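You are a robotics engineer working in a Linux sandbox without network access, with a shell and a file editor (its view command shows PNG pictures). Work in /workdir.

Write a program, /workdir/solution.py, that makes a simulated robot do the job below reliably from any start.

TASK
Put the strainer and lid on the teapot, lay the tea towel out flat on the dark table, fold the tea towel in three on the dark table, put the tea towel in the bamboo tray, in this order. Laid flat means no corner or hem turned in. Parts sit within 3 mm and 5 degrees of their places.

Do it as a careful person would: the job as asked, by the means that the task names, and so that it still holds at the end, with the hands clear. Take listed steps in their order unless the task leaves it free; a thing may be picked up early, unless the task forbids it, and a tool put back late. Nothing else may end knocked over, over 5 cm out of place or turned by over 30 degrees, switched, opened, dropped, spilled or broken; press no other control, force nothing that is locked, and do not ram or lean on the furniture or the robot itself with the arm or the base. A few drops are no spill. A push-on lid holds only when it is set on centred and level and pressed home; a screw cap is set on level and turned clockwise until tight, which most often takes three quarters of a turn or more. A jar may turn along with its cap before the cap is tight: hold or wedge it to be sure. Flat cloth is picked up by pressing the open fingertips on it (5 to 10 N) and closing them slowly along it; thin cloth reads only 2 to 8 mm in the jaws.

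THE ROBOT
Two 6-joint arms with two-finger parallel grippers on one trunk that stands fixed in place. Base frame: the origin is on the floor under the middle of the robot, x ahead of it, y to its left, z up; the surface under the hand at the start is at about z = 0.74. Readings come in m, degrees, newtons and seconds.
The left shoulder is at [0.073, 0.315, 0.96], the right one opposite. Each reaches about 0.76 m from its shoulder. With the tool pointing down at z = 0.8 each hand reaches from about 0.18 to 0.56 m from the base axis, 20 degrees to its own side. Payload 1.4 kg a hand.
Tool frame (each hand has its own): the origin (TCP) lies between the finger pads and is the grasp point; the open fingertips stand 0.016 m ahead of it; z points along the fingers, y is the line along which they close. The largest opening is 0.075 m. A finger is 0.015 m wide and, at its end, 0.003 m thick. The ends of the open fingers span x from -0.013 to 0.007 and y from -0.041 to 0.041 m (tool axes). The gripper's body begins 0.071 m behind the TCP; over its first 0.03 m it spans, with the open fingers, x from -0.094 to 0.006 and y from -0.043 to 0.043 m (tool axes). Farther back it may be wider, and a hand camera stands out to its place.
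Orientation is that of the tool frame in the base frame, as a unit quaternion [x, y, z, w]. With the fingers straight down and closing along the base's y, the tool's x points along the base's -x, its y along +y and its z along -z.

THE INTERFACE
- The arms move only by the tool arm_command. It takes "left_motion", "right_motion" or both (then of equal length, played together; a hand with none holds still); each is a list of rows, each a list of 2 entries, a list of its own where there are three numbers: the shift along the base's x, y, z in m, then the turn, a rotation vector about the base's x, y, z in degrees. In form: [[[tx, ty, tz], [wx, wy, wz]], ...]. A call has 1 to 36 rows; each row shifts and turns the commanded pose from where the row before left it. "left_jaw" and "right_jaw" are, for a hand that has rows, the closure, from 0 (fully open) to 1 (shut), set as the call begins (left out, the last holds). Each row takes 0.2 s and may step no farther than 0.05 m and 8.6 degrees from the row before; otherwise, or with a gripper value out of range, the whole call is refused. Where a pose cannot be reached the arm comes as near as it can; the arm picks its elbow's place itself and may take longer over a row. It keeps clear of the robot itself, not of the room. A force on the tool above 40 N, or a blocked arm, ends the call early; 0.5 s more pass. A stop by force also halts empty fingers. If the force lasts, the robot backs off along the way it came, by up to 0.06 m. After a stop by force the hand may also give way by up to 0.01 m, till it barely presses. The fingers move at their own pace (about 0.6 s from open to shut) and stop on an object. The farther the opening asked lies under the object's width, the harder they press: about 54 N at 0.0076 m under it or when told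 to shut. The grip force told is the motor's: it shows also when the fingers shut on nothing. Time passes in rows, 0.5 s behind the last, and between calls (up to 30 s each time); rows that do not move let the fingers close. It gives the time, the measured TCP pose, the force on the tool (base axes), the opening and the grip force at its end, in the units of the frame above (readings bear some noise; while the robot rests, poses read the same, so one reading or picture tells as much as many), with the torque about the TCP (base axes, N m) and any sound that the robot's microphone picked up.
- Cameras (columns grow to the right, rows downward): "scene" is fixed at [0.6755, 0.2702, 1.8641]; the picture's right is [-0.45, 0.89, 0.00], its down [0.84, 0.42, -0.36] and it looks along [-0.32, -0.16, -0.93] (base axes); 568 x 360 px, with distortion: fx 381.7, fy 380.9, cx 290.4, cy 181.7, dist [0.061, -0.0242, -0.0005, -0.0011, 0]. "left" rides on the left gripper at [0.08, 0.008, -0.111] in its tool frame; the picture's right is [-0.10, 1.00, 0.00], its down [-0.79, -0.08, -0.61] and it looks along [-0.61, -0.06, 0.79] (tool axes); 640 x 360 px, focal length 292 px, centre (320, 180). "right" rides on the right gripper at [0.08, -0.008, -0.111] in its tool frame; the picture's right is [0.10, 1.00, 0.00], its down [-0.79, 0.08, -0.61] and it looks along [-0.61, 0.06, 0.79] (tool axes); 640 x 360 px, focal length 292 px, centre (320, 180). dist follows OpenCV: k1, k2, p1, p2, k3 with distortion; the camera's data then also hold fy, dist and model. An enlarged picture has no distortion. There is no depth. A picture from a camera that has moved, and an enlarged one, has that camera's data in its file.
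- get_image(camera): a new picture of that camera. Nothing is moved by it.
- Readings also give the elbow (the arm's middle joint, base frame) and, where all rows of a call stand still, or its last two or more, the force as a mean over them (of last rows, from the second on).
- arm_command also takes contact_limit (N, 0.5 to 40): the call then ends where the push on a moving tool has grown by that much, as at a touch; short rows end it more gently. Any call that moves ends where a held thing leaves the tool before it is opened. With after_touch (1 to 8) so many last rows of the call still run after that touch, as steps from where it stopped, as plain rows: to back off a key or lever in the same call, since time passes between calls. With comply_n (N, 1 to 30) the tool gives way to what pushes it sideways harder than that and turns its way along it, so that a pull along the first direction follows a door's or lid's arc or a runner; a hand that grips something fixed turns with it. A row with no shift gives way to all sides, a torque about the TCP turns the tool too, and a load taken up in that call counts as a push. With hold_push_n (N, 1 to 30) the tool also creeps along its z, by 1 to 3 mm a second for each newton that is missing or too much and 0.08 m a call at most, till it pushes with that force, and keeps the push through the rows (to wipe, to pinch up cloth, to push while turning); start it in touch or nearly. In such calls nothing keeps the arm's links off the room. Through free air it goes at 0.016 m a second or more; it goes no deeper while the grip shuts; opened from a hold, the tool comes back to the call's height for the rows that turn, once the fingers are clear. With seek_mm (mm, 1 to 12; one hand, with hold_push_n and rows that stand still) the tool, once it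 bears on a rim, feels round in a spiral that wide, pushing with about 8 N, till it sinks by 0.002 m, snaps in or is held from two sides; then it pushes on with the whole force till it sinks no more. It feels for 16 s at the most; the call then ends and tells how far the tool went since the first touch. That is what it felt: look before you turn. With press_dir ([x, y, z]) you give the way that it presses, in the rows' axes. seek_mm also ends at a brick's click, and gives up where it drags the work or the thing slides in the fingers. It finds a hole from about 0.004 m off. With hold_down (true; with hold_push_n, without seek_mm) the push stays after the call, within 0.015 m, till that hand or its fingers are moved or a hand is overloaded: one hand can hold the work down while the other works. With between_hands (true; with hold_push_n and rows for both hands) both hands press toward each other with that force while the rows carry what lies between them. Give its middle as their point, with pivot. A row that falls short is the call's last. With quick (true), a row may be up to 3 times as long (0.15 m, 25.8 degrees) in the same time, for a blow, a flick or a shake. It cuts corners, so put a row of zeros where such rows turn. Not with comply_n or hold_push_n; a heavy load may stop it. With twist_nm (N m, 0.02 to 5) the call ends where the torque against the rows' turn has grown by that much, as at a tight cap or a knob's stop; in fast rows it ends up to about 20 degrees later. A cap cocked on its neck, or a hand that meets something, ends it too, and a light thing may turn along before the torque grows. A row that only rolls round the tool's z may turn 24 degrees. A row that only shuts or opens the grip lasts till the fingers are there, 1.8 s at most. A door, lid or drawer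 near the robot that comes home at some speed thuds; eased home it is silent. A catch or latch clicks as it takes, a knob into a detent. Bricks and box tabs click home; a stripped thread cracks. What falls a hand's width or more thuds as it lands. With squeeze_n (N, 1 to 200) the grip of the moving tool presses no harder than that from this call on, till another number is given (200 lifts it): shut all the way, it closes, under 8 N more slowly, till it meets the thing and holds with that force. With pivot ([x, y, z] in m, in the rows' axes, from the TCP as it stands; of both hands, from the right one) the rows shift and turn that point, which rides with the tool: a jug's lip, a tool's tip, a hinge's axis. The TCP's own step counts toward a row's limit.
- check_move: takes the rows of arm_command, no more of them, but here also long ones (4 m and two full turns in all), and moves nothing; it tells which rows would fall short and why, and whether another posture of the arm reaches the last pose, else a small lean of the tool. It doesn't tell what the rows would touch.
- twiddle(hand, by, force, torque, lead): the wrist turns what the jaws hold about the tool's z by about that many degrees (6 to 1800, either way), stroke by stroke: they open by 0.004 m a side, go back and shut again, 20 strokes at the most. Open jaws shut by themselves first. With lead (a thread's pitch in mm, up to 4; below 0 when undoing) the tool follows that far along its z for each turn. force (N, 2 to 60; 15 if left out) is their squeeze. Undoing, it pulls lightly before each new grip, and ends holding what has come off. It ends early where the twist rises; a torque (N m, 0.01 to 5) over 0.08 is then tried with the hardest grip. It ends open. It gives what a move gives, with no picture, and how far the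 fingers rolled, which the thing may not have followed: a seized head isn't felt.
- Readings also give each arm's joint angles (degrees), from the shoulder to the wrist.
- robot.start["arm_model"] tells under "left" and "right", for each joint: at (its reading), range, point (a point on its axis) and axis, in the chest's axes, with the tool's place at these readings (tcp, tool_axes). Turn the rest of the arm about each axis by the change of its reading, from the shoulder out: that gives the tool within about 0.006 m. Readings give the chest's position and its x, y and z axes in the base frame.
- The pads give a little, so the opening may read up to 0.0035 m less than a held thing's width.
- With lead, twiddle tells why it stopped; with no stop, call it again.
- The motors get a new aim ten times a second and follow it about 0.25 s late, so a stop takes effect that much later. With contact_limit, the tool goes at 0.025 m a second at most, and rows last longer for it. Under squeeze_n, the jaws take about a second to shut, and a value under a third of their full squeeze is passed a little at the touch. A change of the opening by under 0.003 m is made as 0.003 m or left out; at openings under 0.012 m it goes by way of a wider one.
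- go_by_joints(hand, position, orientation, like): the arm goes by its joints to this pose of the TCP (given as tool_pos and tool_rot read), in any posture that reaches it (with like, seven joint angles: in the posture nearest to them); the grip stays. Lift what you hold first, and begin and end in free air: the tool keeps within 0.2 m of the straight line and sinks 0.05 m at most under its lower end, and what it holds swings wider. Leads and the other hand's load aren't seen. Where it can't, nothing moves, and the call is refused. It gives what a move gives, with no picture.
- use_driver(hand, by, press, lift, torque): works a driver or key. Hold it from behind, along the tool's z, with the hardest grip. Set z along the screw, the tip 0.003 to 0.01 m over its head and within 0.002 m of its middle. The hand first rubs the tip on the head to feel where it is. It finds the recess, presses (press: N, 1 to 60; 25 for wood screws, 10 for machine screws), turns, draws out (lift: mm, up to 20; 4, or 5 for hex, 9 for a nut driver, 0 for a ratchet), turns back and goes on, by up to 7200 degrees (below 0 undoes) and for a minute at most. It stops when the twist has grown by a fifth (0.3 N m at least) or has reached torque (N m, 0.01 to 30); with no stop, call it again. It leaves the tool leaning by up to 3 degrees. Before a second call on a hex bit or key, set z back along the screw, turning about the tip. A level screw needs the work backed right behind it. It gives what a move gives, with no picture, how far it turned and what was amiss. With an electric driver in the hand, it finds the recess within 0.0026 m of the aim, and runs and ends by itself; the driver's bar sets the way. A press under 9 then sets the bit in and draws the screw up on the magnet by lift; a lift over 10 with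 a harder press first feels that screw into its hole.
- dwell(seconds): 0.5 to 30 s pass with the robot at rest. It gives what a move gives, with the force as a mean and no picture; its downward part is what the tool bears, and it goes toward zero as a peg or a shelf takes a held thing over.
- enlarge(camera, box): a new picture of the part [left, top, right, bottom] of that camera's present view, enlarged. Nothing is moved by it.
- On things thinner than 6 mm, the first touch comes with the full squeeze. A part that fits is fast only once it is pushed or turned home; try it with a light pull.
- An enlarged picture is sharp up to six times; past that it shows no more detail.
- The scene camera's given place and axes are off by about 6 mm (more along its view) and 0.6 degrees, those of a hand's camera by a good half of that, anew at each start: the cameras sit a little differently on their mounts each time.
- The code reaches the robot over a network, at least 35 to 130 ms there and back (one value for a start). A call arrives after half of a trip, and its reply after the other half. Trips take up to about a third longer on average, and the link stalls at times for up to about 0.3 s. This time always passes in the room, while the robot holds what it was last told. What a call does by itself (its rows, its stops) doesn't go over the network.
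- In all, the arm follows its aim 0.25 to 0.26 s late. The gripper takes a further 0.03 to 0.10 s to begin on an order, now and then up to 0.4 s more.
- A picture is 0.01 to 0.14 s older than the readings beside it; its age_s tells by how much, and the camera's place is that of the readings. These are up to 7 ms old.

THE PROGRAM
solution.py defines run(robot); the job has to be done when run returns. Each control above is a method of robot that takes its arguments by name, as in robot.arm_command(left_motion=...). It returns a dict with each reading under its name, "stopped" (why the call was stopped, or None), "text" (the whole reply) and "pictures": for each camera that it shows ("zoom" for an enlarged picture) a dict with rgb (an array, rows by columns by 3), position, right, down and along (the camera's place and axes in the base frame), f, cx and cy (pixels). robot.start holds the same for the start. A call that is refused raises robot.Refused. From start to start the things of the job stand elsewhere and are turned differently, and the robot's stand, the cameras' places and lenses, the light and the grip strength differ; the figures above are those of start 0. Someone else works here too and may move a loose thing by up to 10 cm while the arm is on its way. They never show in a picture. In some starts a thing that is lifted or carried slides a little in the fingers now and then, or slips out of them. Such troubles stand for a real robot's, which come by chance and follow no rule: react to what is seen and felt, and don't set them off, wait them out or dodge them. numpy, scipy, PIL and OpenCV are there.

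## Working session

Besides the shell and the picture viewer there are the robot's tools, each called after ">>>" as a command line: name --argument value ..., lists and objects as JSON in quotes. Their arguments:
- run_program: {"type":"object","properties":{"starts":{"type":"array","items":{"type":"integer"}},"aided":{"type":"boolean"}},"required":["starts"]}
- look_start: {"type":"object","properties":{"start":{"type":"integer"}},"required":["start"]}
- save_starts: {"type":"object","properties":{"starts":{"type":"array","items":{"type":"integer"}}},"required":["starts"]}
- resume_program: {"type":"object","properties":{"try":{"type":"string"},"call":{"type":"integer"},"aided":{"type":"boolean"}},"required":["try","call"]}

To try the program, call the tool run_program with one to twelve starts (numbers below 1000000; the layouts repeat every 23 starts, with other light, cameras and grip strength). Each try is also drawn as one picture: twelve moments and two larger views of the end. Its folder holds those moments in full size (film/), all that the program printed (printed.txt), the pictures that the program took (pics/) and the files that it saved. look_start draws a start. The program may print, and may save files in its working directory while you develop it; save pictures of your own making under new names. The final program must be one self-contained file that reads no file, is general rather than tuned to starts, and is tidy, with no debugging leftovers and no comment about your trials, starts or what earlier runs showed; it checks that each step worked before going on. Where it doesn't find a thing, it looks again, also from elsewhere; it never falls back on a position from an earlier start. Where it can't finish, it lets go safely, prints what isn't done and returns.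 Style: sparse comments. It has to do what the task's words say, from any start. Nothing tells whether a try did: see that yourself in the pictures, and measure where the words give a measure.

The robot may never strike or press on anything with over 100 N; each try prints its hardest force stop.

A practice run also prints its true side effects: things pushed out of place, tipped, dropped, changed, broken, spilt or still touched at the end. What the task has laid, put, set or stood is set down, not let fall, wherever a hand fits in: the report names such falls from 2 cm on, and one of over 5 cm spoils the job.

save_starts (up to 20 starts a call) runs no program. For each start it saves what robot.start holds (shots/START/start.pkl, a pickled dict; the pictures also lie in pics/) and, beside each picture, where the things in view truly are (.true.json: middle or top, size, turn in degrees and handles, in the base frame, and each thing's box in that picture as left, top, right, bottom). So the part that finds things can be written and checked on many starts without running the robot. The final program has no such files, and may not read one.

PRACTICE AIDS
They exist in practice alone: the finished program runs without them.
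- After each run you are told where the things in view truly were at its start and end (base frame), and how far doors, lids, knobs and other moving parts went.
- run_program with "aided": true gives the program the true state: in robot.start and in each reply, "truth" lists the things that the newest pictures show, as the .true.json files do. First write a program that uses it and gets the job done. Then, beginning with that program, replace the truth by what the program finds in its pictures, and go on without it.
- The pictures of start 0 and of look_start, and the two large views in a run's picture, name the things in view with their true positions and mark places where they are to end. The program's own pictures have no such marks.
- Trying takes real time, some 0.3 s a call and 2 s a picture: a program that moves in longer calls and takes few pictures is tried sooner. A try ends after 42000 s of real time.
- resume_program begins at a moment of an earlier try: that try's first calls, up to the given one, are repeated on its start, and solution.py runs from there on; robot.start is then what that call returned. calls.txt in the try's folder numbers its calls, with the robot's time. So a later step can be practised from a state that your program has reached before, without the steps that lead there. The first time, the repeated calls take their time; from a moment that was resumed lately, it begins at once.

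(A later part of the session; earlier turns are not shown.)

```bash
cd /workdir; cat src/f_towel.py
```

```text
class Towel:
    """Spreads, folds and stows the towel."""

    STEPS = "lay the tea towel out flat", "fold the tea towel in three", "put the tea towel in the tray"
    HOVER = TABLE + 0.12
    RUN = 0.44
    THIRD = 0.133
    OPEN = 0.112
    # Ways to pinch: how far in, the angle between the fingers' line and the way in, and the closure to begin with.
    FLAT = (0.015, 90, 0.5), (0.017, 65, 0.5), (0.014, 45, 0.5), (0.017, 90, 0.3)
    BUNCHED = (0.015, 90, 0.5), (0.027, 90, 0.4), (0.012, 0, 0.5), (0.02, 60, 0.3)
    # The worth of a hem of cloth folded from corner to corner: by whether it is a short one, and by its layer.
    HEMS = {(True, 1): 1.6, (True, -1): 0.2, (False, 1): 0.35, (False, -1): 0.03}

    def __init__(self, rig, room, planner):
        self.rig, self.room, self.planner = rig, room, planner
        self.grips, self.corners, self.missed, self.done = {}, {}, [], []
        self.stage = self.scoops = self.flaws = 0
        self.hung, self.luck = np.zeros(2), np.random.default_rng(1)

    def find(self):
        """The towel as it lies, with the hands out of the way; it looks again with them elsewhere."""
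        for way in range(3):
            self.planner.park(way=way)
            if shape := self.look():
                return shape
        raise Failure("the tea towel is not to be seen")

    def look(self):
        whole = self.rig.look("scene")
        if not self.grips:
            self.room.survey(whole)
        grid = Grid([0.05, -0.9], [0.95, 0.9], 0.004)
        blue = whole.sample(Colours(whole.rgb, 0.6).blue.astype(np.float32), grid.points()) > 0.5
        parts = blobs(morph(morph(blue, cv2.MORPH_CLOSE, 5), cv2.MORPH_OPEN, 2), 200)
        if not parts:
            return None
        cells = grid.place(np.argwhere(morph(parts[0], cv2.MORPH_DILATE, 10)))
        view = self.rig.close_up("scene", on_cloth(cells))
        shape = Shape(view, Grid(cells.min(0), cells.max(0), 0.001))
        if shape.area < 0.005:
            return None
        cut = shape.outline[~view.shows(on_cloth(shape.outline), 3)]
        if len(cut) < 5 or self.grips:
            return shape
        shared = on_cloth(shape.about(cut[len(cut) // 2], 0.07)[::7])
        return Shape(widened(view, self.peek(cut), shared), Grid(cells.min(0) - 0.07, cells.max(0) + 0.07, 0.001))

    def peek(self, places):
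        """A hand's picture of what lies round places at the edge of the scene camera's view."""
        hand = min(HANDS, key=lambda h: self.reach(h, places.mean(0)))
        out = places.mean(0) - self.rig.arms[hand].base
        radius, lean = np.interp(norm(out), [0.2, 0.47, 0.7], [0.22, 0.27, 0.48]), np.interp(norm(out), [0.3, 0.47], [0, 18])
        self.planner.travel({hand: self.rig.polar(hand, SIDE[hand] * bearing(out), radius, 0.98, lean)}, jaws={hand: 0})
        self.rig.sight(hand)
        return self.rig.close_up(hand, on_cloth(np.concatenate([places + 0.1 * heading(a) for a in range(0, 360, 45)])))

    def ways(self, pick, hand):
        """Ways for a hand to pinch its corner: a place, the line along which the fingers close, and their closure."""
        c = pick[hand]
        side = np.sign(left_of(c.inward) @ (pick[OTHER[hand]].tip - c.tip)) if len(pick) == 2 else 1
        return [(c.tip + inset * c.inward, heading(bearing(c.inward) + side * angle), closure)
                for inset, angle, closure in (self.FLAT if c.flat else self.BUNCHED)]

    def press(self, spots, rots):
        """Sets open fingertips on the cloth and leans on them; returns the hands that got there."""
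        rig = self.rig

        def pose(h, z):
            floor = TABLE + 0.006 * (self.room.off_tray(spots[h][0]) < 0)
            return at(spots[h][0], floor + z) - TIP * rots[h][:, 2], rots[h]

        def pressed(h):
            pos, rot = pose(h, -0.006)
            return pos - rig.arms[h].give(pos, rot, 6 * UP), rot

        rig.move({h: [pose(h, 0.022)] for h in spots}, step=0.04, jaws={h: spot[2] for h, spot in spots.items()})
        rig.settle(spots)
        hands = [h for h in spots if norm(rig.tip(h)[:2] - spots[h][0]) < 0.015]
        if hands and rig.move({h: [pose(h, 0), pressed(h)] for h in hands}, step=0.008) and len(hands) == 2:
            for h in hands:
                rig.move({h: [pressed(h)]}, step=0.008)
        return hands

    def pinch(self, pick):
        """Pinches the cloth up at each hand's corner, trying its ways in turn; lets go if one hand has no luck."""
        rig, spots, down = self.rig, {}, False
        self.corners, rounds = pick, list(zip(*(self.ways(pick, h) for h in pick)))
        for tries in rounds:
            hands = [h for h in pick if h not in self.grips]
            spots.update({h: way for h, way in zip(pick, tries) if h in hands})
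            rots, cost = self.planner.grips(spots)
            if cost > 12:
                continue
            if down:
                rig.move({h: [(rig.pos(h) + 0.015 * UP, rig.rot(h))] for h in hands}, step=0.04)
            elif self.planner.travel({h: (at(spots[h][0], self.HOVER), rots[h]) for h in hands}, jaws={h: spots[h][2] for h in hands}):
                for h in hands:
                    rig.sight(h)
            else:
                break
            down = True
            if hands := self.press({h: spots[h] for h in hands}, rots):
                rig.jaws(dict.fromkeys(hands, 1), rows=2)
            least = 0.0008 if tries is rounds[-1] else 0.00135
            self.grips.update({h: rots[h] for h in hands if rig.width(h) >= least and rig.squeeze(h) > 4.5})
            if len(self.grips) == len(pick):
                self.missed = []
                return True
        self.missed += [c.tip for h, c in pick.items() if h not in self.grips]
        if down:
            self.grips = rots
            self.release()
        return False

    def holds(self):
        return not self.rig.slipped & set(self.grips)

    def release(self):
        hands, self.grips = list(self.grips), {}
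        self.rig.jaws(dict.fromkeys(hands, 0.3))
        self.rig.settle(hands)
        self.rig.shift({h: 0.02 * UP - 0.035 * self.rig.rot(h)[:, 2] for h in hands}, step=0.025)

    def carry(self, tips, ends, **options):
        """Takes the held cloth along a path, going on after a stop unless it has slipped."""
        for _ in range(3):
            stopped = self.planner.follow(tips, ends, **options)
            if not self.holds():
                raise Mishap
            gaps = np.max([norm(np.array(points) - self.rig.tip(h)) for h, points in tips.items()], 0)
            if not stopped or gaps[-1] < 0.02:
                return
            tips = {h: points[min(gaps.argmin() + 1, len(points) - 1):] for h, points in tips.items()}
        if gaps[-1] > 0.05:
            raise Mishap

    def put_down(self):
        """Lays down whatever is still held: where it was taken if it is hardly lifted, trailed out if it hangs from one hand."""
        rig = self.rig
        lost = [h for h in self.grips if h in rig.slipped]
        if lost:
            rig.jaws(dict.fromkeys(lost, 0.3))
        self.grips = {h: rot for h, rot in self.grips.items() if h not in lost}
        low = all(rig.tip(h)[2] < TABLE + 0.14 for h in self.grips)
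        if lost and not low:
            self.planner.park(lost)
            with contextlib.suppress(Mishap):
                self.trail_out(*self.grips)
        if self.grips and low:
            self.planner.follow({h: [at(rig.tip(h), TABLE + 0.025)] for h in self.grips}, self.grips, step=0.03)
        elif self.grips and self.holds():
            spots = self.plot(list(self.grips), 0.2 * (len(self.grips) - 1), 0.2, 0.2, 0.1, range(-90, 91, 30))[0]
            self.planner.follow({h: [at(p, max(rig.tip(h)[2], TABLE + 0.1)), at(p, TABLE + 0.02)] for h, p in spots.items()}, self.grips)
        if self.grips:
            self.release()

    def stretch(self):
        """Draws the hands apart until the cloth is taut, eases off, and returns its span."""
        rig = self.rig
        rig.settle()
        while self.holds():
            line = rig.tip("left") - rig.tip("right")
            lag = (rig.aim["left"][0] - rig.aim["right"][0] - rig.reading("left")[0] + rig.reading("right")[0]) @ unit(line)
            if lag > 0.026:
                by = unit(line) * (lag - 0.004) / 2
                rig.shift({"left": -by, "right": by})
                rig.settle()
            elif norm(line) < 0.42:
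                if not rig.shift({h: SIDE[h] * 0.018 * unit(line) for h in HANDS}):
                    continue
            else:
                rig.slipped |= {h for h in HANDS if rig.width(h) < 0.0005}
            if self.holds():
                return norm(rig.tip("left") - rig.tip("right"))
        raise Mishap

    def reach(self, hand, spot, most=0.52):
        radius = norm(spot - self.rig.arms[hand].base)
        return (over(radius, most, 0.06) + over(radius, most - 0.2, 0.5) + over(-radius, -0.25, 0.06)
                + over(-spot[..., 0], -0.275, 0.025))

    def access(self, hand, spot, most=0.52):
        """The cost of pinching or letting go at a place; far out the hand leans, and needs room behind it."""
        room, out = self.room, spot - self.rig.arms[hand].base
        behind = spot - unit(out) * np.interp(norm(out), [0.42, 0.56], [0, 0.12])[..., None]
        crowding = over(-room.off_things(spot), -0.07, 0.04) + np.minimum(over(-room.off_things(behind), -0.05, 0.022), 1.5)
        return (self.reach(hand, spot, most) + crowding
                + over(-abs(room.off_tray(spot)), -0.03, 0.025) + over(-room.on_table(spot), -0.02, 0.012))

    def strain(self, pick):
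        """The cost of the hands' turns for a pick, in the easier of two ways."""
        return min(self.planner.grips({h: self.ways(pick, h)[k] for h in pick})[1] + k for k in (0, 2))

    def plot(self, hands, span, run, width, border, angles, extra=None, judge=None, taper=0.0, most=0.52):
        """The best place to lay hanging cloth: the hands' last places, and the way in which it trails."""
        room = self.room
        x, y, angle = np.meshgrid(room.near + np.arange(0.025, 0.56, 0.015), np.arange(-0.6, 0.61, 0.015), list(angles))
        middle, trail = np.c_[x.ravel(), y.ravel()], heading(angle.ravel())
        across = left_of(trail) * np.sign(trail[:, :1])
        spots = {h: middle + SIDE[h] * span / 2 * across for h in hands}
        cost = sum(self.access(h, p, most) + self.reach(h, p + trail * run, 0.7) for h, p in spots.items())
        for spot, radius, _ in room.solids():
            a, b = dot(spot - middle, trail), dot(spot - middle, across)
            gap = np.hypot(np.maximum(abs(a - run / 2) - run / 2, 0), np.maximum(abs(b) - width / 2, 0)) - radius
            cost = cost + over(-gap, -0.04, 0.025)
        keep = np.argsort(cost)[:8000]
        spots, trail = {h: p[keep] for h, p in spots.items()}, trail[keep]
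        cover = [(a * run, b * (width - 2 * a * taper)) for a in np.linspace(0, 1, 9) for b in np.linspace(-0.5, 0.5, 5)]
        cloth = middle[keep, None] + np.array(cover) @ np.stack([trail, across[keep]], 1)
        cost = cost[keep] + over(-room.on_table(cloth).min(1), -border, 0.015) + (extra(spots, trail, room.off_tray(cloth)) if extra else 0)
        least = np.inf
        for k in np.argsort(cost)[np.arange(24) ** 2 // 2]:
            place = {h: p[k] for h, p in spots.items()}, trail[k]
            if cost[k] < least and (total := cost[k] + (judge(*place) if judge else 0)) < least:
                least, best = total, place
        return best

    def flat_plot(self, span):
        """The place for laying the towel flat, away from the robot, by a short hem."""
        def extra(spots, trail, tray):
            wall = over(spots["left"][:, 0], self.room.far - 0.065, 0.02) + over(spots["right"][:, 0], self.room.far - 0.05, 0.012)
            return ((1 + trail[:, 0]) / 0.04 + over(-tray.min(1), -0.035, 0.02) + wall
                    + sum(self.reach(h, p + self.RUN * trail) + 0.5 * self.access(h, p + 0.39 * trail) for h, p in spots.items()))

        def judge(spots, trail):
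            return self.headroom(spots, trail)[0] + self.fit(spots, trail, self.RUN, 0.425)

        return self.plot(HANDS, span, 0.4, 0.3, 0.025, range(156, 205, 4), extra, judge, most=0.7)

    def fit(self, spots, trail, along, height):
        """The cost of holding a short hem at a point over the trail."""
        tips = {h: at(p + along * trail, TABLE + height) for h, p in spots.items()}
        return sum(self.planner.choices(h, tips[h], tool(bearing(-trail) + SIDE[h] * 45, 20), tips[OTHER[h]])[2].min() for h in HANDS)

    def headroom(self, spots, trail):
        """The cost of letting go of a short hem at the far places, and the lowest height at which the hands fit in."""
        return min((self.fit(spots, trail, 0, z) + 70 * (z - 0.04), z) for z in (0.04, 0.055, 0.07))

    def interim_plot(self, span, run, start, border, angles, hems, taper=0.0):
        """A place where short hems, given by their ends along and to the left of the trail, are easy to take next."""
        def picks(spots, trail, hem):
            middle = (spots["left"] + spots["right"]) / 2
            a, b = (middle + p * trail + q * left_of(trail) for p, q in hem)
            along = unit(b - a)
            square = left_of(along) * np.sign(dot(left_of(along), middle + trail * run / 2 - a))[..., None]
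            return [{h: Corner(a, unit(square + along), 1, True), OTHER[h]: Corner(b, unit(square - along), 1, True)} for h in HANDS]

        def burden(pick):
            return sum(self.access(h, c.tip) + over(-self.planner.off_arm(h, c.tip, pick[OTHER[h]].tip), -0.23, 0.03)
                       for h, c in pick.items())

        def extra(spots, trail, tray):
            costs = [np.min([burden(pick) for pick in picks(spots, trail, hem)], 0) for hem in hems]
            far = sum(over(norm(p + start * trail - self.rig.arms[h].base), 0.72, 0.02) for h, p in spots.items())
            return np.min(costs, 0) + 0.5 * np.minimum(np.max(costs, 0), 6) + (tray < 0).mean(1) + far

        def judge(spots, trail):
            return self.strain(min((pick for hem in hems for pick in picks(spots, trail, hem)), key=burden))

        return self.plot(HANDS, span, run, span + 0.03, border, angles, extra, judge, taper)

    def turned(self, inward):
        """The hands' turns that keep each pinch as it was made when the way into the cloth changes."""
        return {h: turn([0, 0, bearing(inward[h]) - bearing(self.corners[h].inward)]) @ rot for h, rot in self.grips.items()}

    def pitched(self, way, lean):
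        """The same for cloth that leads one way from all hands, with the fingers leaning that way."""
        return {h: turn(at(-lean * left_of(way), 0)) @ rot for h, rot in self.turned(dict.fromkeys(self.grips, way)).items()}

    def sweep(self, spots, trail, way, ends, **options):
        """Carries the cloth through points given by distance along the trail and height."""
< truncated lines 275-305 >
... ends, ease=5)
        way = [(0.24, 0.37), (0.09, 0.3), (0, 0.26), (0.01, 0.19), (0.11, 0.11), (0.06, 0.06), (0, 0.02)]
        self.sweep(spots, trail, way, ends, step=0.04, ease=2)
        self.release()

    def lay_peaks(self, span, top):
        """Lays the towel folded from corner to corner; top is the side of the upper layer's short hem, or 0 if that isn't known."""
        hems = [((0, s * span / 2), (0.22, s * (span / 2 - 0.15))) for s in (1, -1) if s != -top]
        angles = [*range(-40, 41, 10)] + [*range(140, 221, 10)] * abs(top)
        spots, trail = self.interim_plot(span, 0.26, 0.34, 0.015, angles, hems, 0.15)
        self.lay(spots, trail, 0.23, 0.11, self.turned({h: spots[OTHER[h]] - spots[h] for h in HANDS}))

    def trail_out(self, hand):
        """Hangs the towel by one corner and trails it out on the table."""
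        def extra(spots, trail, tray):
            tail = spots[hand] + trail * 0.48
            return self.access(OTHER[hand], tail) + self.reach(hand, tail, 0.61) + 0.5 * (tray < 0).mean(1)

        spots, trail = self.plot([hand], 0, 0.55, 0.2, 0.05, -SIDE[hand] * np.arange(45, 136, 15), extra)
        ends, tip, self.hung = self.turned({hand: trail}), self.rig.tip(hand), spots[hand]
        start = spots[hand] + trail * 0.55
        self.carry({hand: [at(tip, max(tip[2], TABLE + 0.15)), at((tip[:2] + start) / 2, TABLE + 0.45)]}, ends)
        self.lay(spots, trail, 0.47, 0.08, ends)

    def spread(self, behind, top):
        """Hangs the towel between the two held corners, feels which they are, and lays it down."""
        apart = min(norm(self.corners["left"].tip - self.corners["right"].tip) - 0.05, 0.38)
        spots, trail = self.flat_plot(min(apart, 0.27))
        ends = self.turned({h: (trail if behind else -trail) + SIDE[h] * left_of(trail) for h in HANDS})
        ends = {h: turn(at(40 * behind * left_of(trail), 0)) @ rot for h, rot in ends.items()}
        along = self.RUN if behind and all(c.flat for c in self.corners.values()) else 0.33
        span = self.hang((spots["left"] + spots["right"]) / 2 + along * trail, trail, apart, ends)
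        if span < 0.33 and behind:
            self.lay_flat(span, ends)
        elif span < 0.33:
            self.lay_end(span)
        elif span < 0.415:
            hems = [((0, s * span / 2), (0.27, s * span / 2)) for s in (1, -1)]
            spots, trail = self.interim_plot(span, 0.37, 0.37, 0.06, range(-50, 51, 10), hems)
            self.lay(spots, trail, 0.29, 0.08, self.turned({h: trail - SIDE[h] * left_of(trail) for h in HANDS}), 0.025)
        else:
            self.lay_peaks(span, top)

    def worth(self, shape, a, b):
        """How much hanging the towel between a left and a right corner should open it."""
        apart, trust = norm(a.tip - b.tip), a.trust * b.trust
        if a.layer or b.layer:
            return 0 if a.layer and b.layer else trust * self.HEMS[apart < 0.33, a.layer + b.layer]
        behind = shape.behind(a, b)
        astride = np.interp(min((behind > 0.02).sum(), (behind < -0.02).sum()) * shape.grid.cell ** 2, [0.0003, 0.0015], [0, 1])
        crumpled = np.interp(shape.area, [0.048, 0.058], [1, 0])
        if apart > 0.44 or any(c.layer for c in shape.corners):
            return trust * (0.3 + 0.4 * max(crumpled, astride * (shape.area < 0.09))) * (1, 1.7, 1.3)[shape.top_side(a, b)]
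        if apart > 0.33:
            _, _, length, width = shape.box()
            twisted = astride * (shape.area < min(0.064, 0.8 * length * width))
            return max(trust, 0.35 * crumpled * (apart > 0.93 * length)) * (0.1 + 0.65 * max(crumpled, twisted))
        if not (0.245 < apart < 0.32 and (shape.area > 0.108 or shape.hemmed(a, b))):
            short = np.interp(apart, [0.19, 0.245, 0.25], [0.4 * crumpled, crumpled, 1])
            return 0.8 * trust * short * (1 - 0.7 * astride * (1 - crumpled)) * (0.5 if shape.area > 0.095 else 1)
        if a.flat and b.flat:
            return 3.0 if behind.mean() > 0 else 1.6
        return 0.5 if shape.area > 0.095 else 1.5 * min(trust / 0.7, 1) * (1 if shape.twist(*((b, a) if a.flat else (a, b))) < 42 else 0.2)

    def options(self, shape):
        """Corners for one hand or for both, with their worth; a flaw that outlasts a second lay calls for a fresh start."""
        afresh = shape.area > self.OPEN and self.flaws % 2
        corners = [c for c in shape.corners if c.trust > 0.6 or shape.area < 0.085]
        if shape.area > 0.07 and not any(c.layer for c in corners):
            corners += [c for c in shape.box_corners() if all(norm(c.tip - d.tip) > 0.03 for d in corners)]
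        extent = norm(shape.hull - shape.middle).max()
        for h in HANDS:
            edge = shape.outline[self.access(h, shape.outline).argmin()]
            for c in corners + [Corner(edge, unit(shape.about(edge, 0.04).mean(0) - edge), 0, False)]:
                worth = (0.14 + 0.2 * abs(c.layer)) * c.trust + 0.18 * (norm(c.tip - shape.middle) / extent) ** 2
                yield worth * np.interp(shape.area, [0.035, 0.06], [1, 0.2]) * (0.4 if norm(c.tip - self.hung) < 0.06 else 1), {h: c}
        for a, b in itertools.permutations(corners, 2):
            if shape.area > 0.027 and norm(a.tip - b.tip) > 0.18 and a.tip[1] > b.tip[1] - 0.08 and not afresh:
                yield self.worth(shape, a, b), {"left": a, "right": b}

    @staticmethod
    def kind(shape, pick):
        """One corner, or two that span a short hem (taken from before or behind), a long hem or a diagonal."""
        size = int(np.digitize(norm(np.ptp([c.tip for c in pick.values()], axis=0)), [0.1, 0.33, 0.44]))
        return size, size == 1 and bool(shape.behind(*pick.values()).mean() > 0)

    def choose(self, shape):
        """The most promising corners; a kind of step that was just repeated counts for less."""
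        def merit(worth, pick):
            repeats = len(list(itertools.takewhile(self.kind(shape, pick).__eq__, self.done[::-1])))
            burden = sum(0.2 * self.access(h, c.tip + 0.015 * c.inward) + 0.7 * sum(norm(c.tip - p) < 0.04 for p in self.missed)
                         for h, c in pick.items())
            return np.log(worth + 1e-4) - 0.5 * repeats - burden + self.luck.normal(0, 0.07)

        most, best = -np.inf, None
        for value, pick in sorted(((merit(*option), option[1]) for option in self.options(shape)), key=lambda o: -o[0]):
            if value > most and (value := value - (self.strain(pick) / 8) ** 2) > most:
                most, best = value, pick
        return best

    def open_up(self, shape):
        pick = self.choose(shape)
        if not self.pinch(pick):
            return
        self.done.append(self.kind(shape, pick))
        self.flaws += shape.area > self.OPEN
        if len(pick) == 1:
            self.trail_out(*pick)
        else:
            self.spread(self.done[-1][1], shape.top_side(*pick.values()))

    def fold(self, shape):
        """Lifts the near hem and lays the towel back and forth in three layers, a finger's room from the tray."""
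        room, axis, corners = self.room, shape.box()[1], shape.near_corners()
        if not self.pinch(corners):
            return False
        half = norm(corners["left"].tip - corners["right"].tip) / 2 - 0.014
        middle = (corners["left"].tip + corners["right"].tip) / 2 + 0.011 * axis
        middle = middle + axis * (max(room.near, 0.25) + 0.02 - middle[0])
        spare = room.off_things(middle + 0.146 * left_of(axis) + np.linspace(0, 0.2, 9)[:, None] * axis).min() - 0.03
        middle = middle + left_of(axis) * np.clip(min((0.045 - room.off_tray(shape.outline).min()) / 0.6, spare), 0, 0.05)
        self.sweep({h: middle + SIDE[h] * half * left_of(axis) for h in HANDS}, axis, [(0.01, 0.06), (0, 0.245)], self.grips, step=0.035)
        shape = self.look()
        if shape is None:
            raise Mishap
        far, across = shape.far_hem(axis)
        if abs(across @ axis) > 0.3 or norm(far - middle - 0.235 * axis) > 0.09:
            raise Mishap
        hem = {h: far + SIDE[h] * half * across for h in HANDS}
        way = [(self.THIRD - 0.01, 0.255), (-0.02, 0.115), (0.02, 0.1), (self.THIRD - 0.04, 0.045), (self.THIRD - 0.011, 0.018)]
        self.sweep(hem, left_of(across), way, self.grips, step=0.03)
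        self.release()
        return True

    def lies_ready(self, shape):
        """Whether flat cloth lies free on the table, with its near hem within reach of both hands."""
        room = self.room
        free = min(room.on_table(shape.hull).min() + 0.008, room.off_tray(shape.outline).min(), room.off_things(shape.outline).min())
        return free > 0 and shape.box()[1][0] > 0.9 and len(self.missed) < 3 and self.strain(shape.near_corners()) < 8

    @staticmethod
    def folded(shape, fill, order=0.27):
        """Whether the cloth fills a rectangle of a third of its size, with the weave on top in order."""
        _, axis, length, width = shape.box()
        square = shape.area > fill * length * width
        return 0.265 < length < 0.325 and 0.122 < width < 0.168 and square and shape.threads(axis).real > order

    def stowed(self, shape, fussy):
        """Whether the folded towel lies inside the tray; a lower layer that has slid out spoils its outline."""
        return self.folded(shape, 0.888 if fussy else 0.86, 0.33) and self.room.off_tray(shape.hull).max() < -0.004

    def nudge(self, spot, way, distance):
        """Presses on the folded towel and slides it along."""
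        spots = {"right": (spot, left_of(way), 0.3)}
        rots = self.planner.grips(spots)[0]
        if self.planner.travel({"right": (at(spot, self.HOVER), rots["right"])}, jaws={"right": 0.3}):
            self.grips = rots
            if self.press(spots, rots):
                self.rig.shift({"right": at((distance + 0.006) * way, 0)}, step=0.008)
            self.release()

    def scoop(self, end, axis, gap):
        """Slides a finger of the right hand under an end of the folded towel, and pinches; whether it holds all layers."""
        rig, hand = self.rig, "right"
        level, end = tool(bearing(axis) - 90), end + left_of(axis) * (0.005, 0, -0.01)[self.scoops % 3]
        back, tilt = np.interp(gap, [0.015, 0.03], [0.007, 0.014]), np.interp(gap, [0.02, 0.052], [20, 45])
        depth = 0.022

        def pose(along, z, tilt, force=0):
            rot = turn(at(-tilt * left_of(axis), 0)) @ level
            pos = at(end + along * axis, TABLE + z) + rot @ [0, 0.0255 * np.sign(rot[2, 1]), -TIP]
            return pos - rig.arms[hand].give(pos, rot, force * UP), rot

        pos, rot = pose(-back, 0.09, tilt)
        self.planner.travel({hand: (pos + TIP * rot[:, 2], rot)}, jaws={hand: 0.4})
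        if norm((rig.pos(hand) - pos)[:2]) > 0.03:
            return False
        rig.sight(hand)
        rig.move({hand: [pose(-back, 0.026, tilt)]}, step=0.04)
        rig.settle([hand])
        rig.move({hand: [pose(-back, 0, tilt), pose(-back, -0.006, tilt, 1)]}, step=0.008)
        held_back = rig.reading(hand)[0][2] - rig.aim[hand][0][2]
        low = -0.006 - np.clip(0.007 - held_back, 0, 0.006)
        under = [pose(-back, low, tilt, 1), pose(0, low, max(tilt, 35), 1), pose(depth, low, 45, 1)]
        rig.move({hand: under}, step=0.005, swing=4, hold_push_n=1, press_dir=[0, 0, -1])
        # Nearly upright, the finger stays on the table as the jaws shut, so the lowest layer can't get away.
        rig.move({hand: [pose(depth, low, 9, 3)]}, step=0.008, swing=5)
        depth += np.clip((pose(depth, low, 9)[0] - rig.pos(hand))[:2] @ axis + 0.002, 0, 0.01)
        rig.move({hand: [pose(depth, low, 9, 3), pose(depth, low, 9, 6)]}, step=0.006)
        rig.jaws({hand: 1}, rows=2)
        self.grips, self.corners = {hand: level}, {hand: Corner(end, axis, 1, False)}
        if 3.8 - 0.15 * self.scoops < 1000 * rig.width(hand) < 8 + 0.5 * self.scoops:
            return True
        rig.move({hand: [pose(depth, 0.002, 9)]})
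        self.slide_out(axis, depth, 0.6)
        return False

    def slide_out(self, axis, distance, closure):
        """Opens the right hand and draws its finger out from under the cloth."""
        self.grips = {}
        self.rig.jaws({"right": closure})
        self.rig.settle(["right"])
        self.rig.shift({"right": at(-distance * axis, 0.004)}, step=0.01)
        self.rig.shift({"right": 0.05 * UP})

    def stow(self, shape):
        """Hangs the folded towel by one end and lays it along the tray."""
        room, (middle, axis, length, _) = self.room, shape.box()
        axis, self.scoops = axis * np.sign(axis[1]), self.scoops + 1
        end = middle - axis * length / 2
        gap = min(room.off_tray(end), room.off_things(end) - 0.07)
        spare = [d for d in np.arange(0.01, 0.055 - gap, 0.005) if room.off_things(shape.outline + d * axis).min() > 0.008]
        if gap < 0.025 and spare:
            return self.nudge(middle + 0.06 * axis, axis, spare[-1])
        if gap < 0.014 or not self.scoop(end, axis, gap):
            return
        centre, trail, _ = room.tray
        top, spots = end + 0.09 * axis + [0.03, 0], {"right": centre - 0.105 * trail - 0.007 * left_of(trail)}
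        # Near full stretch the hand turns outward, and the free end hangs off to that side.
        trail = heading(bearing(trail) + np.interp(centre[0], [0.45, 0.52], [1, 5]))
        self.sweep({"right": end}, axis, [(0.03, 0.08), (0.07, 0.2)], self.pitched(axis, 15), step=0.035)
        self.rig.settle(["right"])
        self.carry({"right": [at(top, TABLE + 0.33)]}, self.pitched(unit(top - self.rig.arms["right"].base), 45), step=0.035)
        self.sweep(spots, trail, [(0.32, 0.305)], self.pitched(trail, 45))
        self.rig.call("dwell", seconds=0.8)
        way = [(0.32, 0.26), (0.24, 0.205), (0.12, 0.11), (0.04, 0.035), (0, 0.008)]
        self.sweep(spots, trail, way, self.pitched(trail, 0), step=0.03)
        self.slide_out(trail, 0.02, 0.7)

    def finish(self, seconds):
        """Does whichever step the towel's state calls for, until it lies folded in the tray."""
        end = self.rig.state["t"] + seconds
        while self.rig.state["t"] < end:
            shape = self.find()
            try:
                if self.stage == 2 and self.stowed(shape, self.rig.state["t"] < end - seconds / 2):
                    self.stage = 3
                    return
                beside_tray = self.room.off_tray(shape.middle) > 0
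                if self.stage == 2 and beside_tray and self.scoops < 8 and self.folded(shape, 0.82 if self.scoops else 0.87):
                    self.stow(shape)
                elif shape.flat() and self.lies_ready(shape):
                    self.stage, self.scoops, self.flaws = 1, 0, 0
                    self.stage += self.fold(shape)
                else:
                    self.stage = 0
                    self.open_up(shape)
            except Mishap:
                self.put_down()
        raise Failure("the tea towel has taken too long")
```

```bash
cd /workdir; cat src/e_shape.py src/z_run.py src/c_rig.py
```

```text
Corner = collections.namedtuple("Corner", "tip inward trust flat layer", defaults=[0])


class Shape:
    """The towel as seen from above: its outline, and the corners that stick out."""

    WIDTH, PERIOD, STRIPE = 0.291, 0.0424, 0.0175

    def __init__(self, view, grid):
        self.grid = grid
        points = grid.points(TABLE + 0.003)
        colours = Colours(view.rgb, 0.6)
        blue = view.sample(morph(colours.blue, cv2.MORPH_OPEN, 1).astype(np.float32), points) > 0.5
        near = cv2.distanceTransform((~blue).astype(np.uint8), cv2.DIST_L2, 5) * grid.cell < 0.017
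        pale = view.sample(white_or_blue(colours).astype(np.float32), points) > 0.5
        parts = blobs(morph(morph(near & pale, cv2.MORPH_OPEN, 1), cv2.MORPH_CLOSE, 2))
        self.mask = ndimage.binary_fill_holes(parts[0]) if parts else np.zeros(grid.shape, bool)
        self.area = self.mask.sum() * grid.cell ** 2
        if not parts:
            return
        warm = view.sample(colours.warm, points)
        white, dark = np.percentile(warm[self.mask], [88, 6])
        self.dye = np.clip((white - warm) / (white - dark), 0, 1).astype(np.float32)
        contour = cv2.findContours(self.mask.astype(np.uint8), cv2.RETR_EXTERNAL, cv2.CHAIN_APPROX_NONE)[0][0]
        self.outline = grid.place(contour[:, 0, ::-1])
        self.hull = self.outline[cv2.convexHull(self.outline.astype(np.float32), returnPoints=False)[:, 0]]
        self.cells = grid.place(np.argwhere(self.mask))
        self.middle = self.cells.mean(0)

    def about(self, point, radius):
        return self.cells[norm(self.cells - point) < radius]

    def weave(self, t):
        return np.clip(0.5 + (self.STRIPE / 2 - abs(t % self.PERIOD - self.PERIOD / 2)) / 0.004, 0, 1) / 2

    def likeness(self, tip, inward):
        """How well a free corner of the woven pattern fits near a tip (0 to 1), with its place and bisector."""
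        ab = Grid([-0.0051, -0.0051], [0.035, 0.035], 0.0026).points()[..., :2].reshape(-1, 2) + 0.0012
        inside = ab.min(1) > 0
        dye = self.weave(ab).sum(1)
        weight = np.exp(-norm(ab) / 0.02)
        cover = blur(self.mask, 0.7)

        def misfit(v):
            hems = heading(v[..., 2:4]) * v[..., 4:6, None]
            p = v[..., None, :2] / 1000 + ab @ hems
            seen = self.grid.read(cover, p)
            wrong = np.where(inside, seen * (2 * (self.grid.read(self.dye, p) - dye)) ** 2 + (1 - seen) ** 2, seen ** 2)
            warp = ((v[..., 3] - v[..., 2] - 90) / 130) ** 2 + 0.5 * ((v[..., 4:6] - 1) ** 2).sum(-1)
            return np.minimum(wrong, 1) @ weight / weight.sum() + warp

        best = np.r_[tip * 1000, bearing(inward) - 45, bearing(inward) + 45, 1, 1]
        spread = np.array([3, 3, 18, 18, 0.08, 0.08])
        draw = np.random.default_rng(0)
        for _ in range(9):
            trials = best + draw.normal(size=(150, 6)) * spread
            elite = trials[np.argsort(misfit(trials))[:12]]
            best, spread = elite.mean(0), 0.5 * elite.std(0) + 0.45 * spread
        return 1 - float(misfit(best)), best[:2] / 1000, heading(best[2:4].mean())

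    def share(self, radius):
        """For each point of the outline, the part of a disc about it that is cloth."""
        kernel = disc(int(radius / self.grid.cell)).astype(np.float32)
        return self.grid.read(cv2.filter2D(self.mask.astype(np.float32), -1, kernel / kernel.sum()), self.outline)

    def corners(self):
        """Points that stick out, each with the way into the cloth and the chance that it is a true corner."""
        wide, close = self.share(0.016), self.share(0.006)
        found = []
        for k in np.argsort(wide):
            tip = self.outline[k]
            around = norm(self.outline - tip) < 0.008
            if wide[k] > 0.43 or wide[k] > wide[around].min() or any(norm(tip - c.tip) < 0.016 for c in found):
                continue
            inward = unit(self.about(tip, 0.03).mean(0) - tip)
            like, place, bisector = self.likeness(tip, inward)
            like -= 0.6 * max(0, close[around].min() - 0.36)
            white = 1 - np.clip(2 * self.grid.read(self.dye, self.about(tip, 0.008)).mean(), 0, 1)
            narrow = np.clip((0.3 - len(self.about(tip, 0.04)) * self.grid.cell ** 2 / (np.pi * 0.04 ** 2)) / 0.15, 0, 1)
            trust = max(np.clip((like - 0.78) / 0.18, 0, 1), 0.1 + (0.2 + 0.45 * white) * narrow)
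            found.append(Corner(place, bisector, trust, True) if like > 0.9 else Corner(tip, inward, trust, False))
        return found and self.layered(found)

    def hemmed(self, a, b):
        """Whether one straight hem runs between two corners, of which at least one lies flat."""
        gaps = norm(np.linspace(a.tip, b.tip, 20)[:, None] - self.outline[::2]).min(1)
        along = unit(b.tip - a.tip)
        square = all(abs(abs(c.inward @ along) - 0.7) < 0.2 for c in (a, b) if c.flat)
        return (a.flat or b.flat) and square and gaps.max() < 0.015

    def behind(self, left, right):
        """How far each cell lies on the robot's side of the line between two hands' corners."""
        return (self.cells - left.tip) @ left_of(unit(left.tip - right.tip))

    def threads(self, along, within=True):
        """The weave on top as a complex number: four times its angle from a line, and how orderly it is."""
        inside = within & morph(self.mask, cv2.MORPH_ERODE, 4)
        slope = np.tensordot([1, 1j], np.gradient(blur(self.dye, 1.5)), 1)[inside] / complex(*along)
        return (slope ** 4 / (abs(slope) ** 2 + 1e-9)).sum() / ((abs(slope) ** 2).sum() + 1e-9)

    def twist(self, a, b):
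        """How far the weave on top, well inside a short hem, is turned from that hem; 180 is the most."""
        along = unit(b.tip - a.tip)
        probe = a.tip + 0.2 * along + 0.17 * left_of(along) * np.sign(left_of(along) @ (self.middle - a.tip))
        return abs(np.angle(self.threads(along, norm(self.grid.points()[..., :2] - probe) < 0.04), deg=True))

    def layered(self, corners):
        """The corners as they are judged together; on cloth folded from corner to corner, the other two get their layer."""
        ends = max(itertools.product(corners, repeat=2), key=lambda pair: norm(pair[0].tip - pair[1].tip))
        span, across = norm(ends[0].tip - ends[1].tip), left_of(unit(ends[0].tip - ends[1].tip))
        across = across * np.sign(across @ (self.middle - ends[0].tip))
        overhang = ((self.cells - ends[0].tip) @ across < -0.04).sum() * self.grid.cell ** 2
        if span < 0.4 or not 0.048 < self.area < 0.095 or overhang > 0.004:
            return [c._replace(trust=max(c.trust, 0.8)) if any(norm(c.tip - d.tip) > 0.44 for d in corners) else c for c in corners]
        found, peaks = [], {}
        for c in corners:
            near, far = sorted(ends, key=lambda end: norm(c.tip - end.tip))
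            gap, height = norm(c.tip - near.tip), (c.tip - near.tip) @ across
            if gap < 0.05:
                found.append(c._replace(trust=max(c.trust, 0.3 if gap else np.interp(span, [0.4, 0.46], [0.5, 0.95]))))
            elif c.flat or height > 0.13 and norm(c.tip - far.tip) > 0.34:
                peak = c._replace(trust=max(c.trust, np.interp(height, [0.13, 0.21], [0.2, 0.8])))
                peaks.setdefault(near is ends[0], []).append((peak, self.twist(near, peak)))
        peaks = [max(side, key=lambda peak: peak[0].trust) for side in peaks.values()]
        limit = np.mean([twist for _, twist in peaks]) if len(peaks) == 2 and min(c.trust for c, _ in peaks) > 0.5 else 42
        return found + [c._replace(layer=1 if twist < limit else -1) for c, twist in peaks]

    def top_side(self, left, right):
        """Seen from a fold between two corners: 1 if the upper layer's short hem is, or will be, on the left, -1 on the right, else 0."""
        behind = self.behind(left, right)
        if min(behind.max(), -behind.min()) > 0.13:
            far = self.cells[behind.argmin()]
            return int(np.sign(norm(far - right.tip) - norm(far - left.tip)))
        side = left_of(self.middle - (left.tip + right.tip) / 2)
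        return int(np.sign(sum(c.trust * c.layer * np.sign(side @ (c.tip - self.middle)) for c in self.corners)))

    def extreme(self, direction):
        return self.hull[np.argmax(self.hull @ direction)]

    def ends(self, axis):
        """The left and the right corner at the end to which the axis points."""
        return {h: self.extreme(axis + SIDE[h] * left_of(axis) * np.sign(axis[0])) for h in HANDS}

    def far_hem(self, axis):
        """The middle of the hem to which the axis points and the way along it; the left arm may hide its left end."""
        left, right = self.ends(axis).values()
        if abs(norm(left - right) - self.WIDTH) < 0.015:
            return (left + right) / 2, unit(left - right)
        ring = self.outline[abs(norm(self.outline - right) - 0.7 * norm(left - right)) < 0.003]
        across = unit(max(ring, key=axis.dot) - right)
        return right + self.WIDTH / 2 * across, across

    def near_corners(self):
        axis = self.box()[1]
        return {h: Corner(tip, unit(axis - SIDE[h] * left_of(axis)), 1, True) for h, tip in self.ends(-axis).items()}

    def frame(self):
        """The corners of the tightest rectangle, each with the way inward."""
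        middle, axis, length, width = self.box()
        sides = [(a * axis, b * left_of(axis)) for a in (1, -1) for b in (1, -1)]
        return [(middle + (a * length + b * width) / 2, -unit(a + b)) for a, b in sides]

    def box_corners(self):
        return [Corner(self.outline[norm(self.outline - p).argmin()], inward, 0.6, False) for p, inward in self.frame()]

    def flat(self):
        """Whether the cloth has its full size and its pale border all round, with no dark square at a turned-in edge."""
        _, _, length, width = self.box()
        full = max(0.114, 0.965 * cv2.contourArea(self.hull.astype(np.float32)))
        if self.area < full or not (0.4 < length < 0.445 and 0.28 < width < 0.325):
            return False
        dark = (self.dye > 0.8) & self.mask & ~morph(self.mask, cv2.MORPH_ERODE, 5)
        if cv2.boxFilter(dark.astype(np.float32), -1, (25, 25), normalize=False).max() > 5:
            return False
        return all(norm(self.outline - p).min() < 0.022 or any(c.flat and norm(c.tip - p) < 0.035 for c in self.corners)
                   for p, _ in self.frame())

    def box(self):
        """The tightest rectangle round the cloth: middle, long axis, length and width."""
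        middle, size, angle = cv2.minAreaRect(self.hull.astype(np.float32))
        axis = heading(angle if size[0] > size[1] else angle + 90)
        return np.array(middle), axis * np.sign(axis[0]), max(size), min(size)


def look_round(rig, room):
    """Surveys the table, with the hands in other places until the teapot and the tray are both seen."""
    for way in range(6):
        rig.rise(way)
        room.survey(rig.look("scene"))
        if room.pot is not None and room.tray is not None:
            return
    raise Failure("the teapot or the tray is not to be seen")


def run(robot):
    rig, room = Rig(robot), Room()
    planner = Planner(rig, room)
    teapot, towel = Teapot(rig, room, planner), Towel(rig, room, planner)
    try:
        look_round(rig, room)
        rig.calibrate()
        teapot.close()
        towel.finish(4000)
        if not teapot.still_closed():
            teapot.close()
            planner.park()
        print("Done: the teapot is closed and the folded tea towel lies in the tray.")
    except (Failure, Mishap, robot.Refused) as reason:
        with contextlib.suppress(Mishap, robot.Refused):
            teapot.put_down()
            towel.put_down()
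        undone = [f"put the {part.name} on the teapot" for part in teapot.PARTS if part.name not in teapot.placed]
        print(f"Stopped: {str(reason) or 'a move went wrong'}. Not done:", "; ".join(undone + list(towel.STEPS[towel.stage:])))


class Rig:
    """The robot, with hand poses and hand pictures in the scene camera's frame."""

    FINGERTIPS = np.array([[0.0055, -0.0404, TIP], [0.0055, 0.0404, TIP]])
    ASIDE = (62, 0.27), (72, 0.36), (10, 0.23)

    def __init__(self, robot):
        self.robot = robot
        self.state, self.latest, self.slipped = None, {}, set()
        self.take_in(robot.start)
        chest = np.array(robot.start["chest position"])
        self.arms = {h: Arm(robot.start["arm_model"][h], chest) for h in HANDS}
        self.drift = {h: Drift(self.arms[h]) for h in HANDS}
        self.mount = {h: np.zeros(3) for h in HANDS}
        self.first = {name: (View(pic), self.latest.get(name)) for name, pic in robot.start["pictures"].items()}
        self.gains = {name: balance(view, name in HANDS) for name, (view, _) in self.first.items()}
        self.ground = Ground()
        self.aim = {h: self.reading(h) for h in HANDS}

    def take_in(self, reply):
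        self.state = reply
        for h in HANDS:
            self.latest[h] = np.array(reply[h + "_tool_pos"]), Rotation.from_quat(reply[h + "_tool_rot"]).as_matrix()

    def call(self, name, **args):
        reply = getattr(self.robot, name)(**args)
        if "left_tool_pos" in reply:
            self.take_in(reply)
        return reply

    def reading(self, hand):
        return self.latest[hand]

    def pose(self, hand):
        pos, rot = self.reading(hand)
        error = self.drift[hand].predict(pos, rot)[0]
        return pos + error[3:] / 1000, turn(error[:3]) @ rot

    def pos(self, hand):
        return self.pose(hand)[0]

    def tip(self, hand):
        pos, rot = self.pose(hand)
        return pos + TIP * rot[:, 2]

    def rot(self, hand):
        return self.pose(hand)[1]

    def as_read(self, hand, pos, rot):
        error = self.drift[hand].predict(pos, rot)[0]
        return pos - error[3:] / 1000, turn(-error[:3]) @ rot

    def width(self, hand):
        return self.state[hand + "_gripper_width"]

    def squeeze(self, hand):
        return self.state[hand + "_gripper_force"]

    def picture(self, camera, box=None):
        if box is None:
            view = View(self.call("get_image", camera=camera)["pictures"][camera])
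        else:
            view = View(self.call("enlarge", camera=camera, box=[int(round(b)) for b in box])["pictures"]["zoom"])
        view.rgb = np.clip(view.rgb * self.gains[camera] + 0.5, 0, 255).astype(np.uint8)
        if camera in HANDS:
            first, (pos, rot) = self.first[camera]
            change = view.rot @ first.rot.T
            self.latest[camera] = view.pos + change @ (pos - first.pos), change @ rot
            view.pos = view.pos + change @ rot @ self.mount[camera]
        return view

    def placed(self, hand, view):
        pos, rot = self.reading(hand)
        return view.moved(self.drift[hand].predict(pos, rot)[0], pos)

    def look(self, camera, box=None):
        view = self.picture(camera, box)
        return self.placed(camera, view) if camera in HANDS else view

    def close_up(self, camera, points):
        """An enlarged picture that just holds the given points."""
        whole, then = self.first[camera]
        if camera in HANDS:
            pos, rot = self.pose(camera)
            points = then[0] + ((points - pos) @ rot - self.mount[camera]) @ then[1].T
        px = whole.pixel(points).reshape(-1, 2)
        size = np.array(whole.rgb.shape[1::-1])
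        half = size / 2 * np.clip((np.ptp(px, axis=0) / size).max(), 1 / 6, 1)
        middle = np.clip((px.min(0) + px.max(0)) / 2, half, size - half)
        return self.look(camera, np.r_[middle - half, middle + half])

    def learn(self, hand, view, pos, rot):
        mean, spread = self.drift[hand].predict(pos, rot)
        if found := self.ground.locate(view, pos, mean, spread * 2):
            self.drift[hand].add(pos, rot, *found)

    def sight(self, hand):
        """A hand picture that also refines where the hand is."""
        view = self.picture(hand)
        self.learn(hand, view, *self.reading(hand))
        return self.placed(hand, view)

    def fit_mount(self, hand, shots):
        tips = fingertips([view for view, _, _ in shots])
        if tips is None:
            return False
        view, pos, rot = shots[0]

        def residual(shift):
            return np.r_[(view.pixel(pos + (self.FINGERTIPS - shift / 1000) @ rot.T) - tips).ravel(), shift / 4]

        fit = optimize.least_squares(residual, np.zeros(3))
        if abs(fit.fun).max() > 3:
            return False
        self.mount[hand] = self.mount[hand] + fit.x / 1000
        for view, _, rot in shots:
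            view.pos = view.pos + rot @ fit.x / 1000
        return True

    def settle(self, hands=HANDS):
        """For hands at rest in free air: the next move starts from where they have got to."""
        self.aim.update({h: self.reading(h) for h in hands})

    def send(self, rows, jaws=None, **options):
        """Plays rows of any number; returns why they were stopped, if they were."""
        self.slipped -= set(jaws or ())
        for first in range(0, len(next(iter(rows.values()))), 36):
            args = {h + "_motion": [[np.round(t, 5).tolist(), np.round(w, 3).tolist()]
                                    for t, w in r[first:first + 36]] for h, r in rows.items()}
            args.update({h + "_jaw": float(j) for h, j in (jaws or {}).items()})
            reply = self.call("arm_command", **args, **options)
            stopped = reply["stopped"] or ("fell short" if "out of reach" in reply["text"] else None)
            if stopped:
                self.slipped |= {h for h in HANDS if f"({h} hand): the held thing left" in stopped}
                self.settle(rows)
                return stopped
            for h, r in rows.items():
                for t, w in r[first:first + 36]:
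                    self.aim[h] = self.aim[h][0] + t, turn(w) @ self.aim[h][1]
        return None

    def move(self, paths, step=0.048, swing=8.4, ease=1, jaws=None, **options):
        """Takes each hand through its poses (position, rotation), the hands in step, gaining and losing speed over ease rows."""
        keys = {h: [self.aim[h]] + [self.as_read(h, *pose) for pose in path] for h, path in paths.items()}
        places = {h: np.array([pos for pos, _ in k]) for h, k in keys.items()}
        turns = {h: Rotation.from_matrix([rot for _, rot in k]) for h, k in keys.items()}
        legs = np.max([np.maximum(norm(np.diff(places[h], axis=0)) / step,
                                  np.degrees((turns[h][1:] * turns[h][:-1].inv()).magnitude()) / swing) for h in keys], 0)
        clock = np.r_[0, np.cumsum(legs + 1e-6)]
        pace = np.cumsum(np.convolve(np.ones(int(np.ceil(clock[-1]))), np.ones(ease)))
        ticks = np.r_[0, pace / pace[-1] * clock[-1]]
        rows = {}
        for h in keys:
            spots = np.stack([np.interp(ticks, clock, c) for c in places[h].T], 1)
            rots = Slerp(clock, turns[h])(ticks)
            rows[h] = list(zip(np.diff(spots, axis=0), (rots[1:] * rots[:-1].inv()).as_rotvec(degrees=True)))
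        return self.send(rows, jaws, **options)

    def shift(self, shifts, step=0.02, **options):
        n = max(1, int(np.ceil(max(norm(by) for by in shifts.values()) / step)))
        return self.send({h: [(np.array(by) / n, np.zeros(3))] * n for h, by in shifts.items()}, **options)

    def jaws(self, closure, rows=1, **options):
        return self.send({h: [(np.zeros(3), np.zeros(3))] * rows for h in closure}, closure, **options)

    def polar(self, hand, angle, radius, z, lean=0.0):
        """A pose by its bearing (outward is positive) and distance from the arm's foot."""
        yaw = angle if hand == "left" else -angle
        return at(self.arms[hand].base + radius * heading(yaw), z), tool(yaw, lean)

    def rise(self, way=0):
        """Takes both hands aside, above anything on the table, to one of several places."""
        self.move({h: [self.polar(h, *self.ASIDE[way % 3], 0.98)] for h in HANDS})

    def calibrate(self):
        """Finds each hand camera's place from its fingertips, and each hand's from the table's grain."""
        for x in (0.35, 0.6):
            for y in (-0.35, 0.0, 0.35):
                self.ground.add(self.close_up("scene", Grid([x - 0.14, y - 0.18], [x + 0.28, y + 0.36], 0.02).points()[:15, :19]))
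        shots = {h: [] for h in HANDS}
        for angle, radius, z in ((10, 0.3, 0.97), (-10, 0.36, 0.93), (-25, 0.42, 0.9)):
            self.move({h: [self.polar(h, angle, radius, z)] for h in HANDS}, jaws=dict.fromkeys(HANDS, 0))
            for h in HANDS:
                shots[h].append((self.picture(h), *self.reading(h)))
        for h in HANDS:
            self.fit_mount(h, shots[h])
            for shot in shots[h]:
                self.learn(h, *shot)
```

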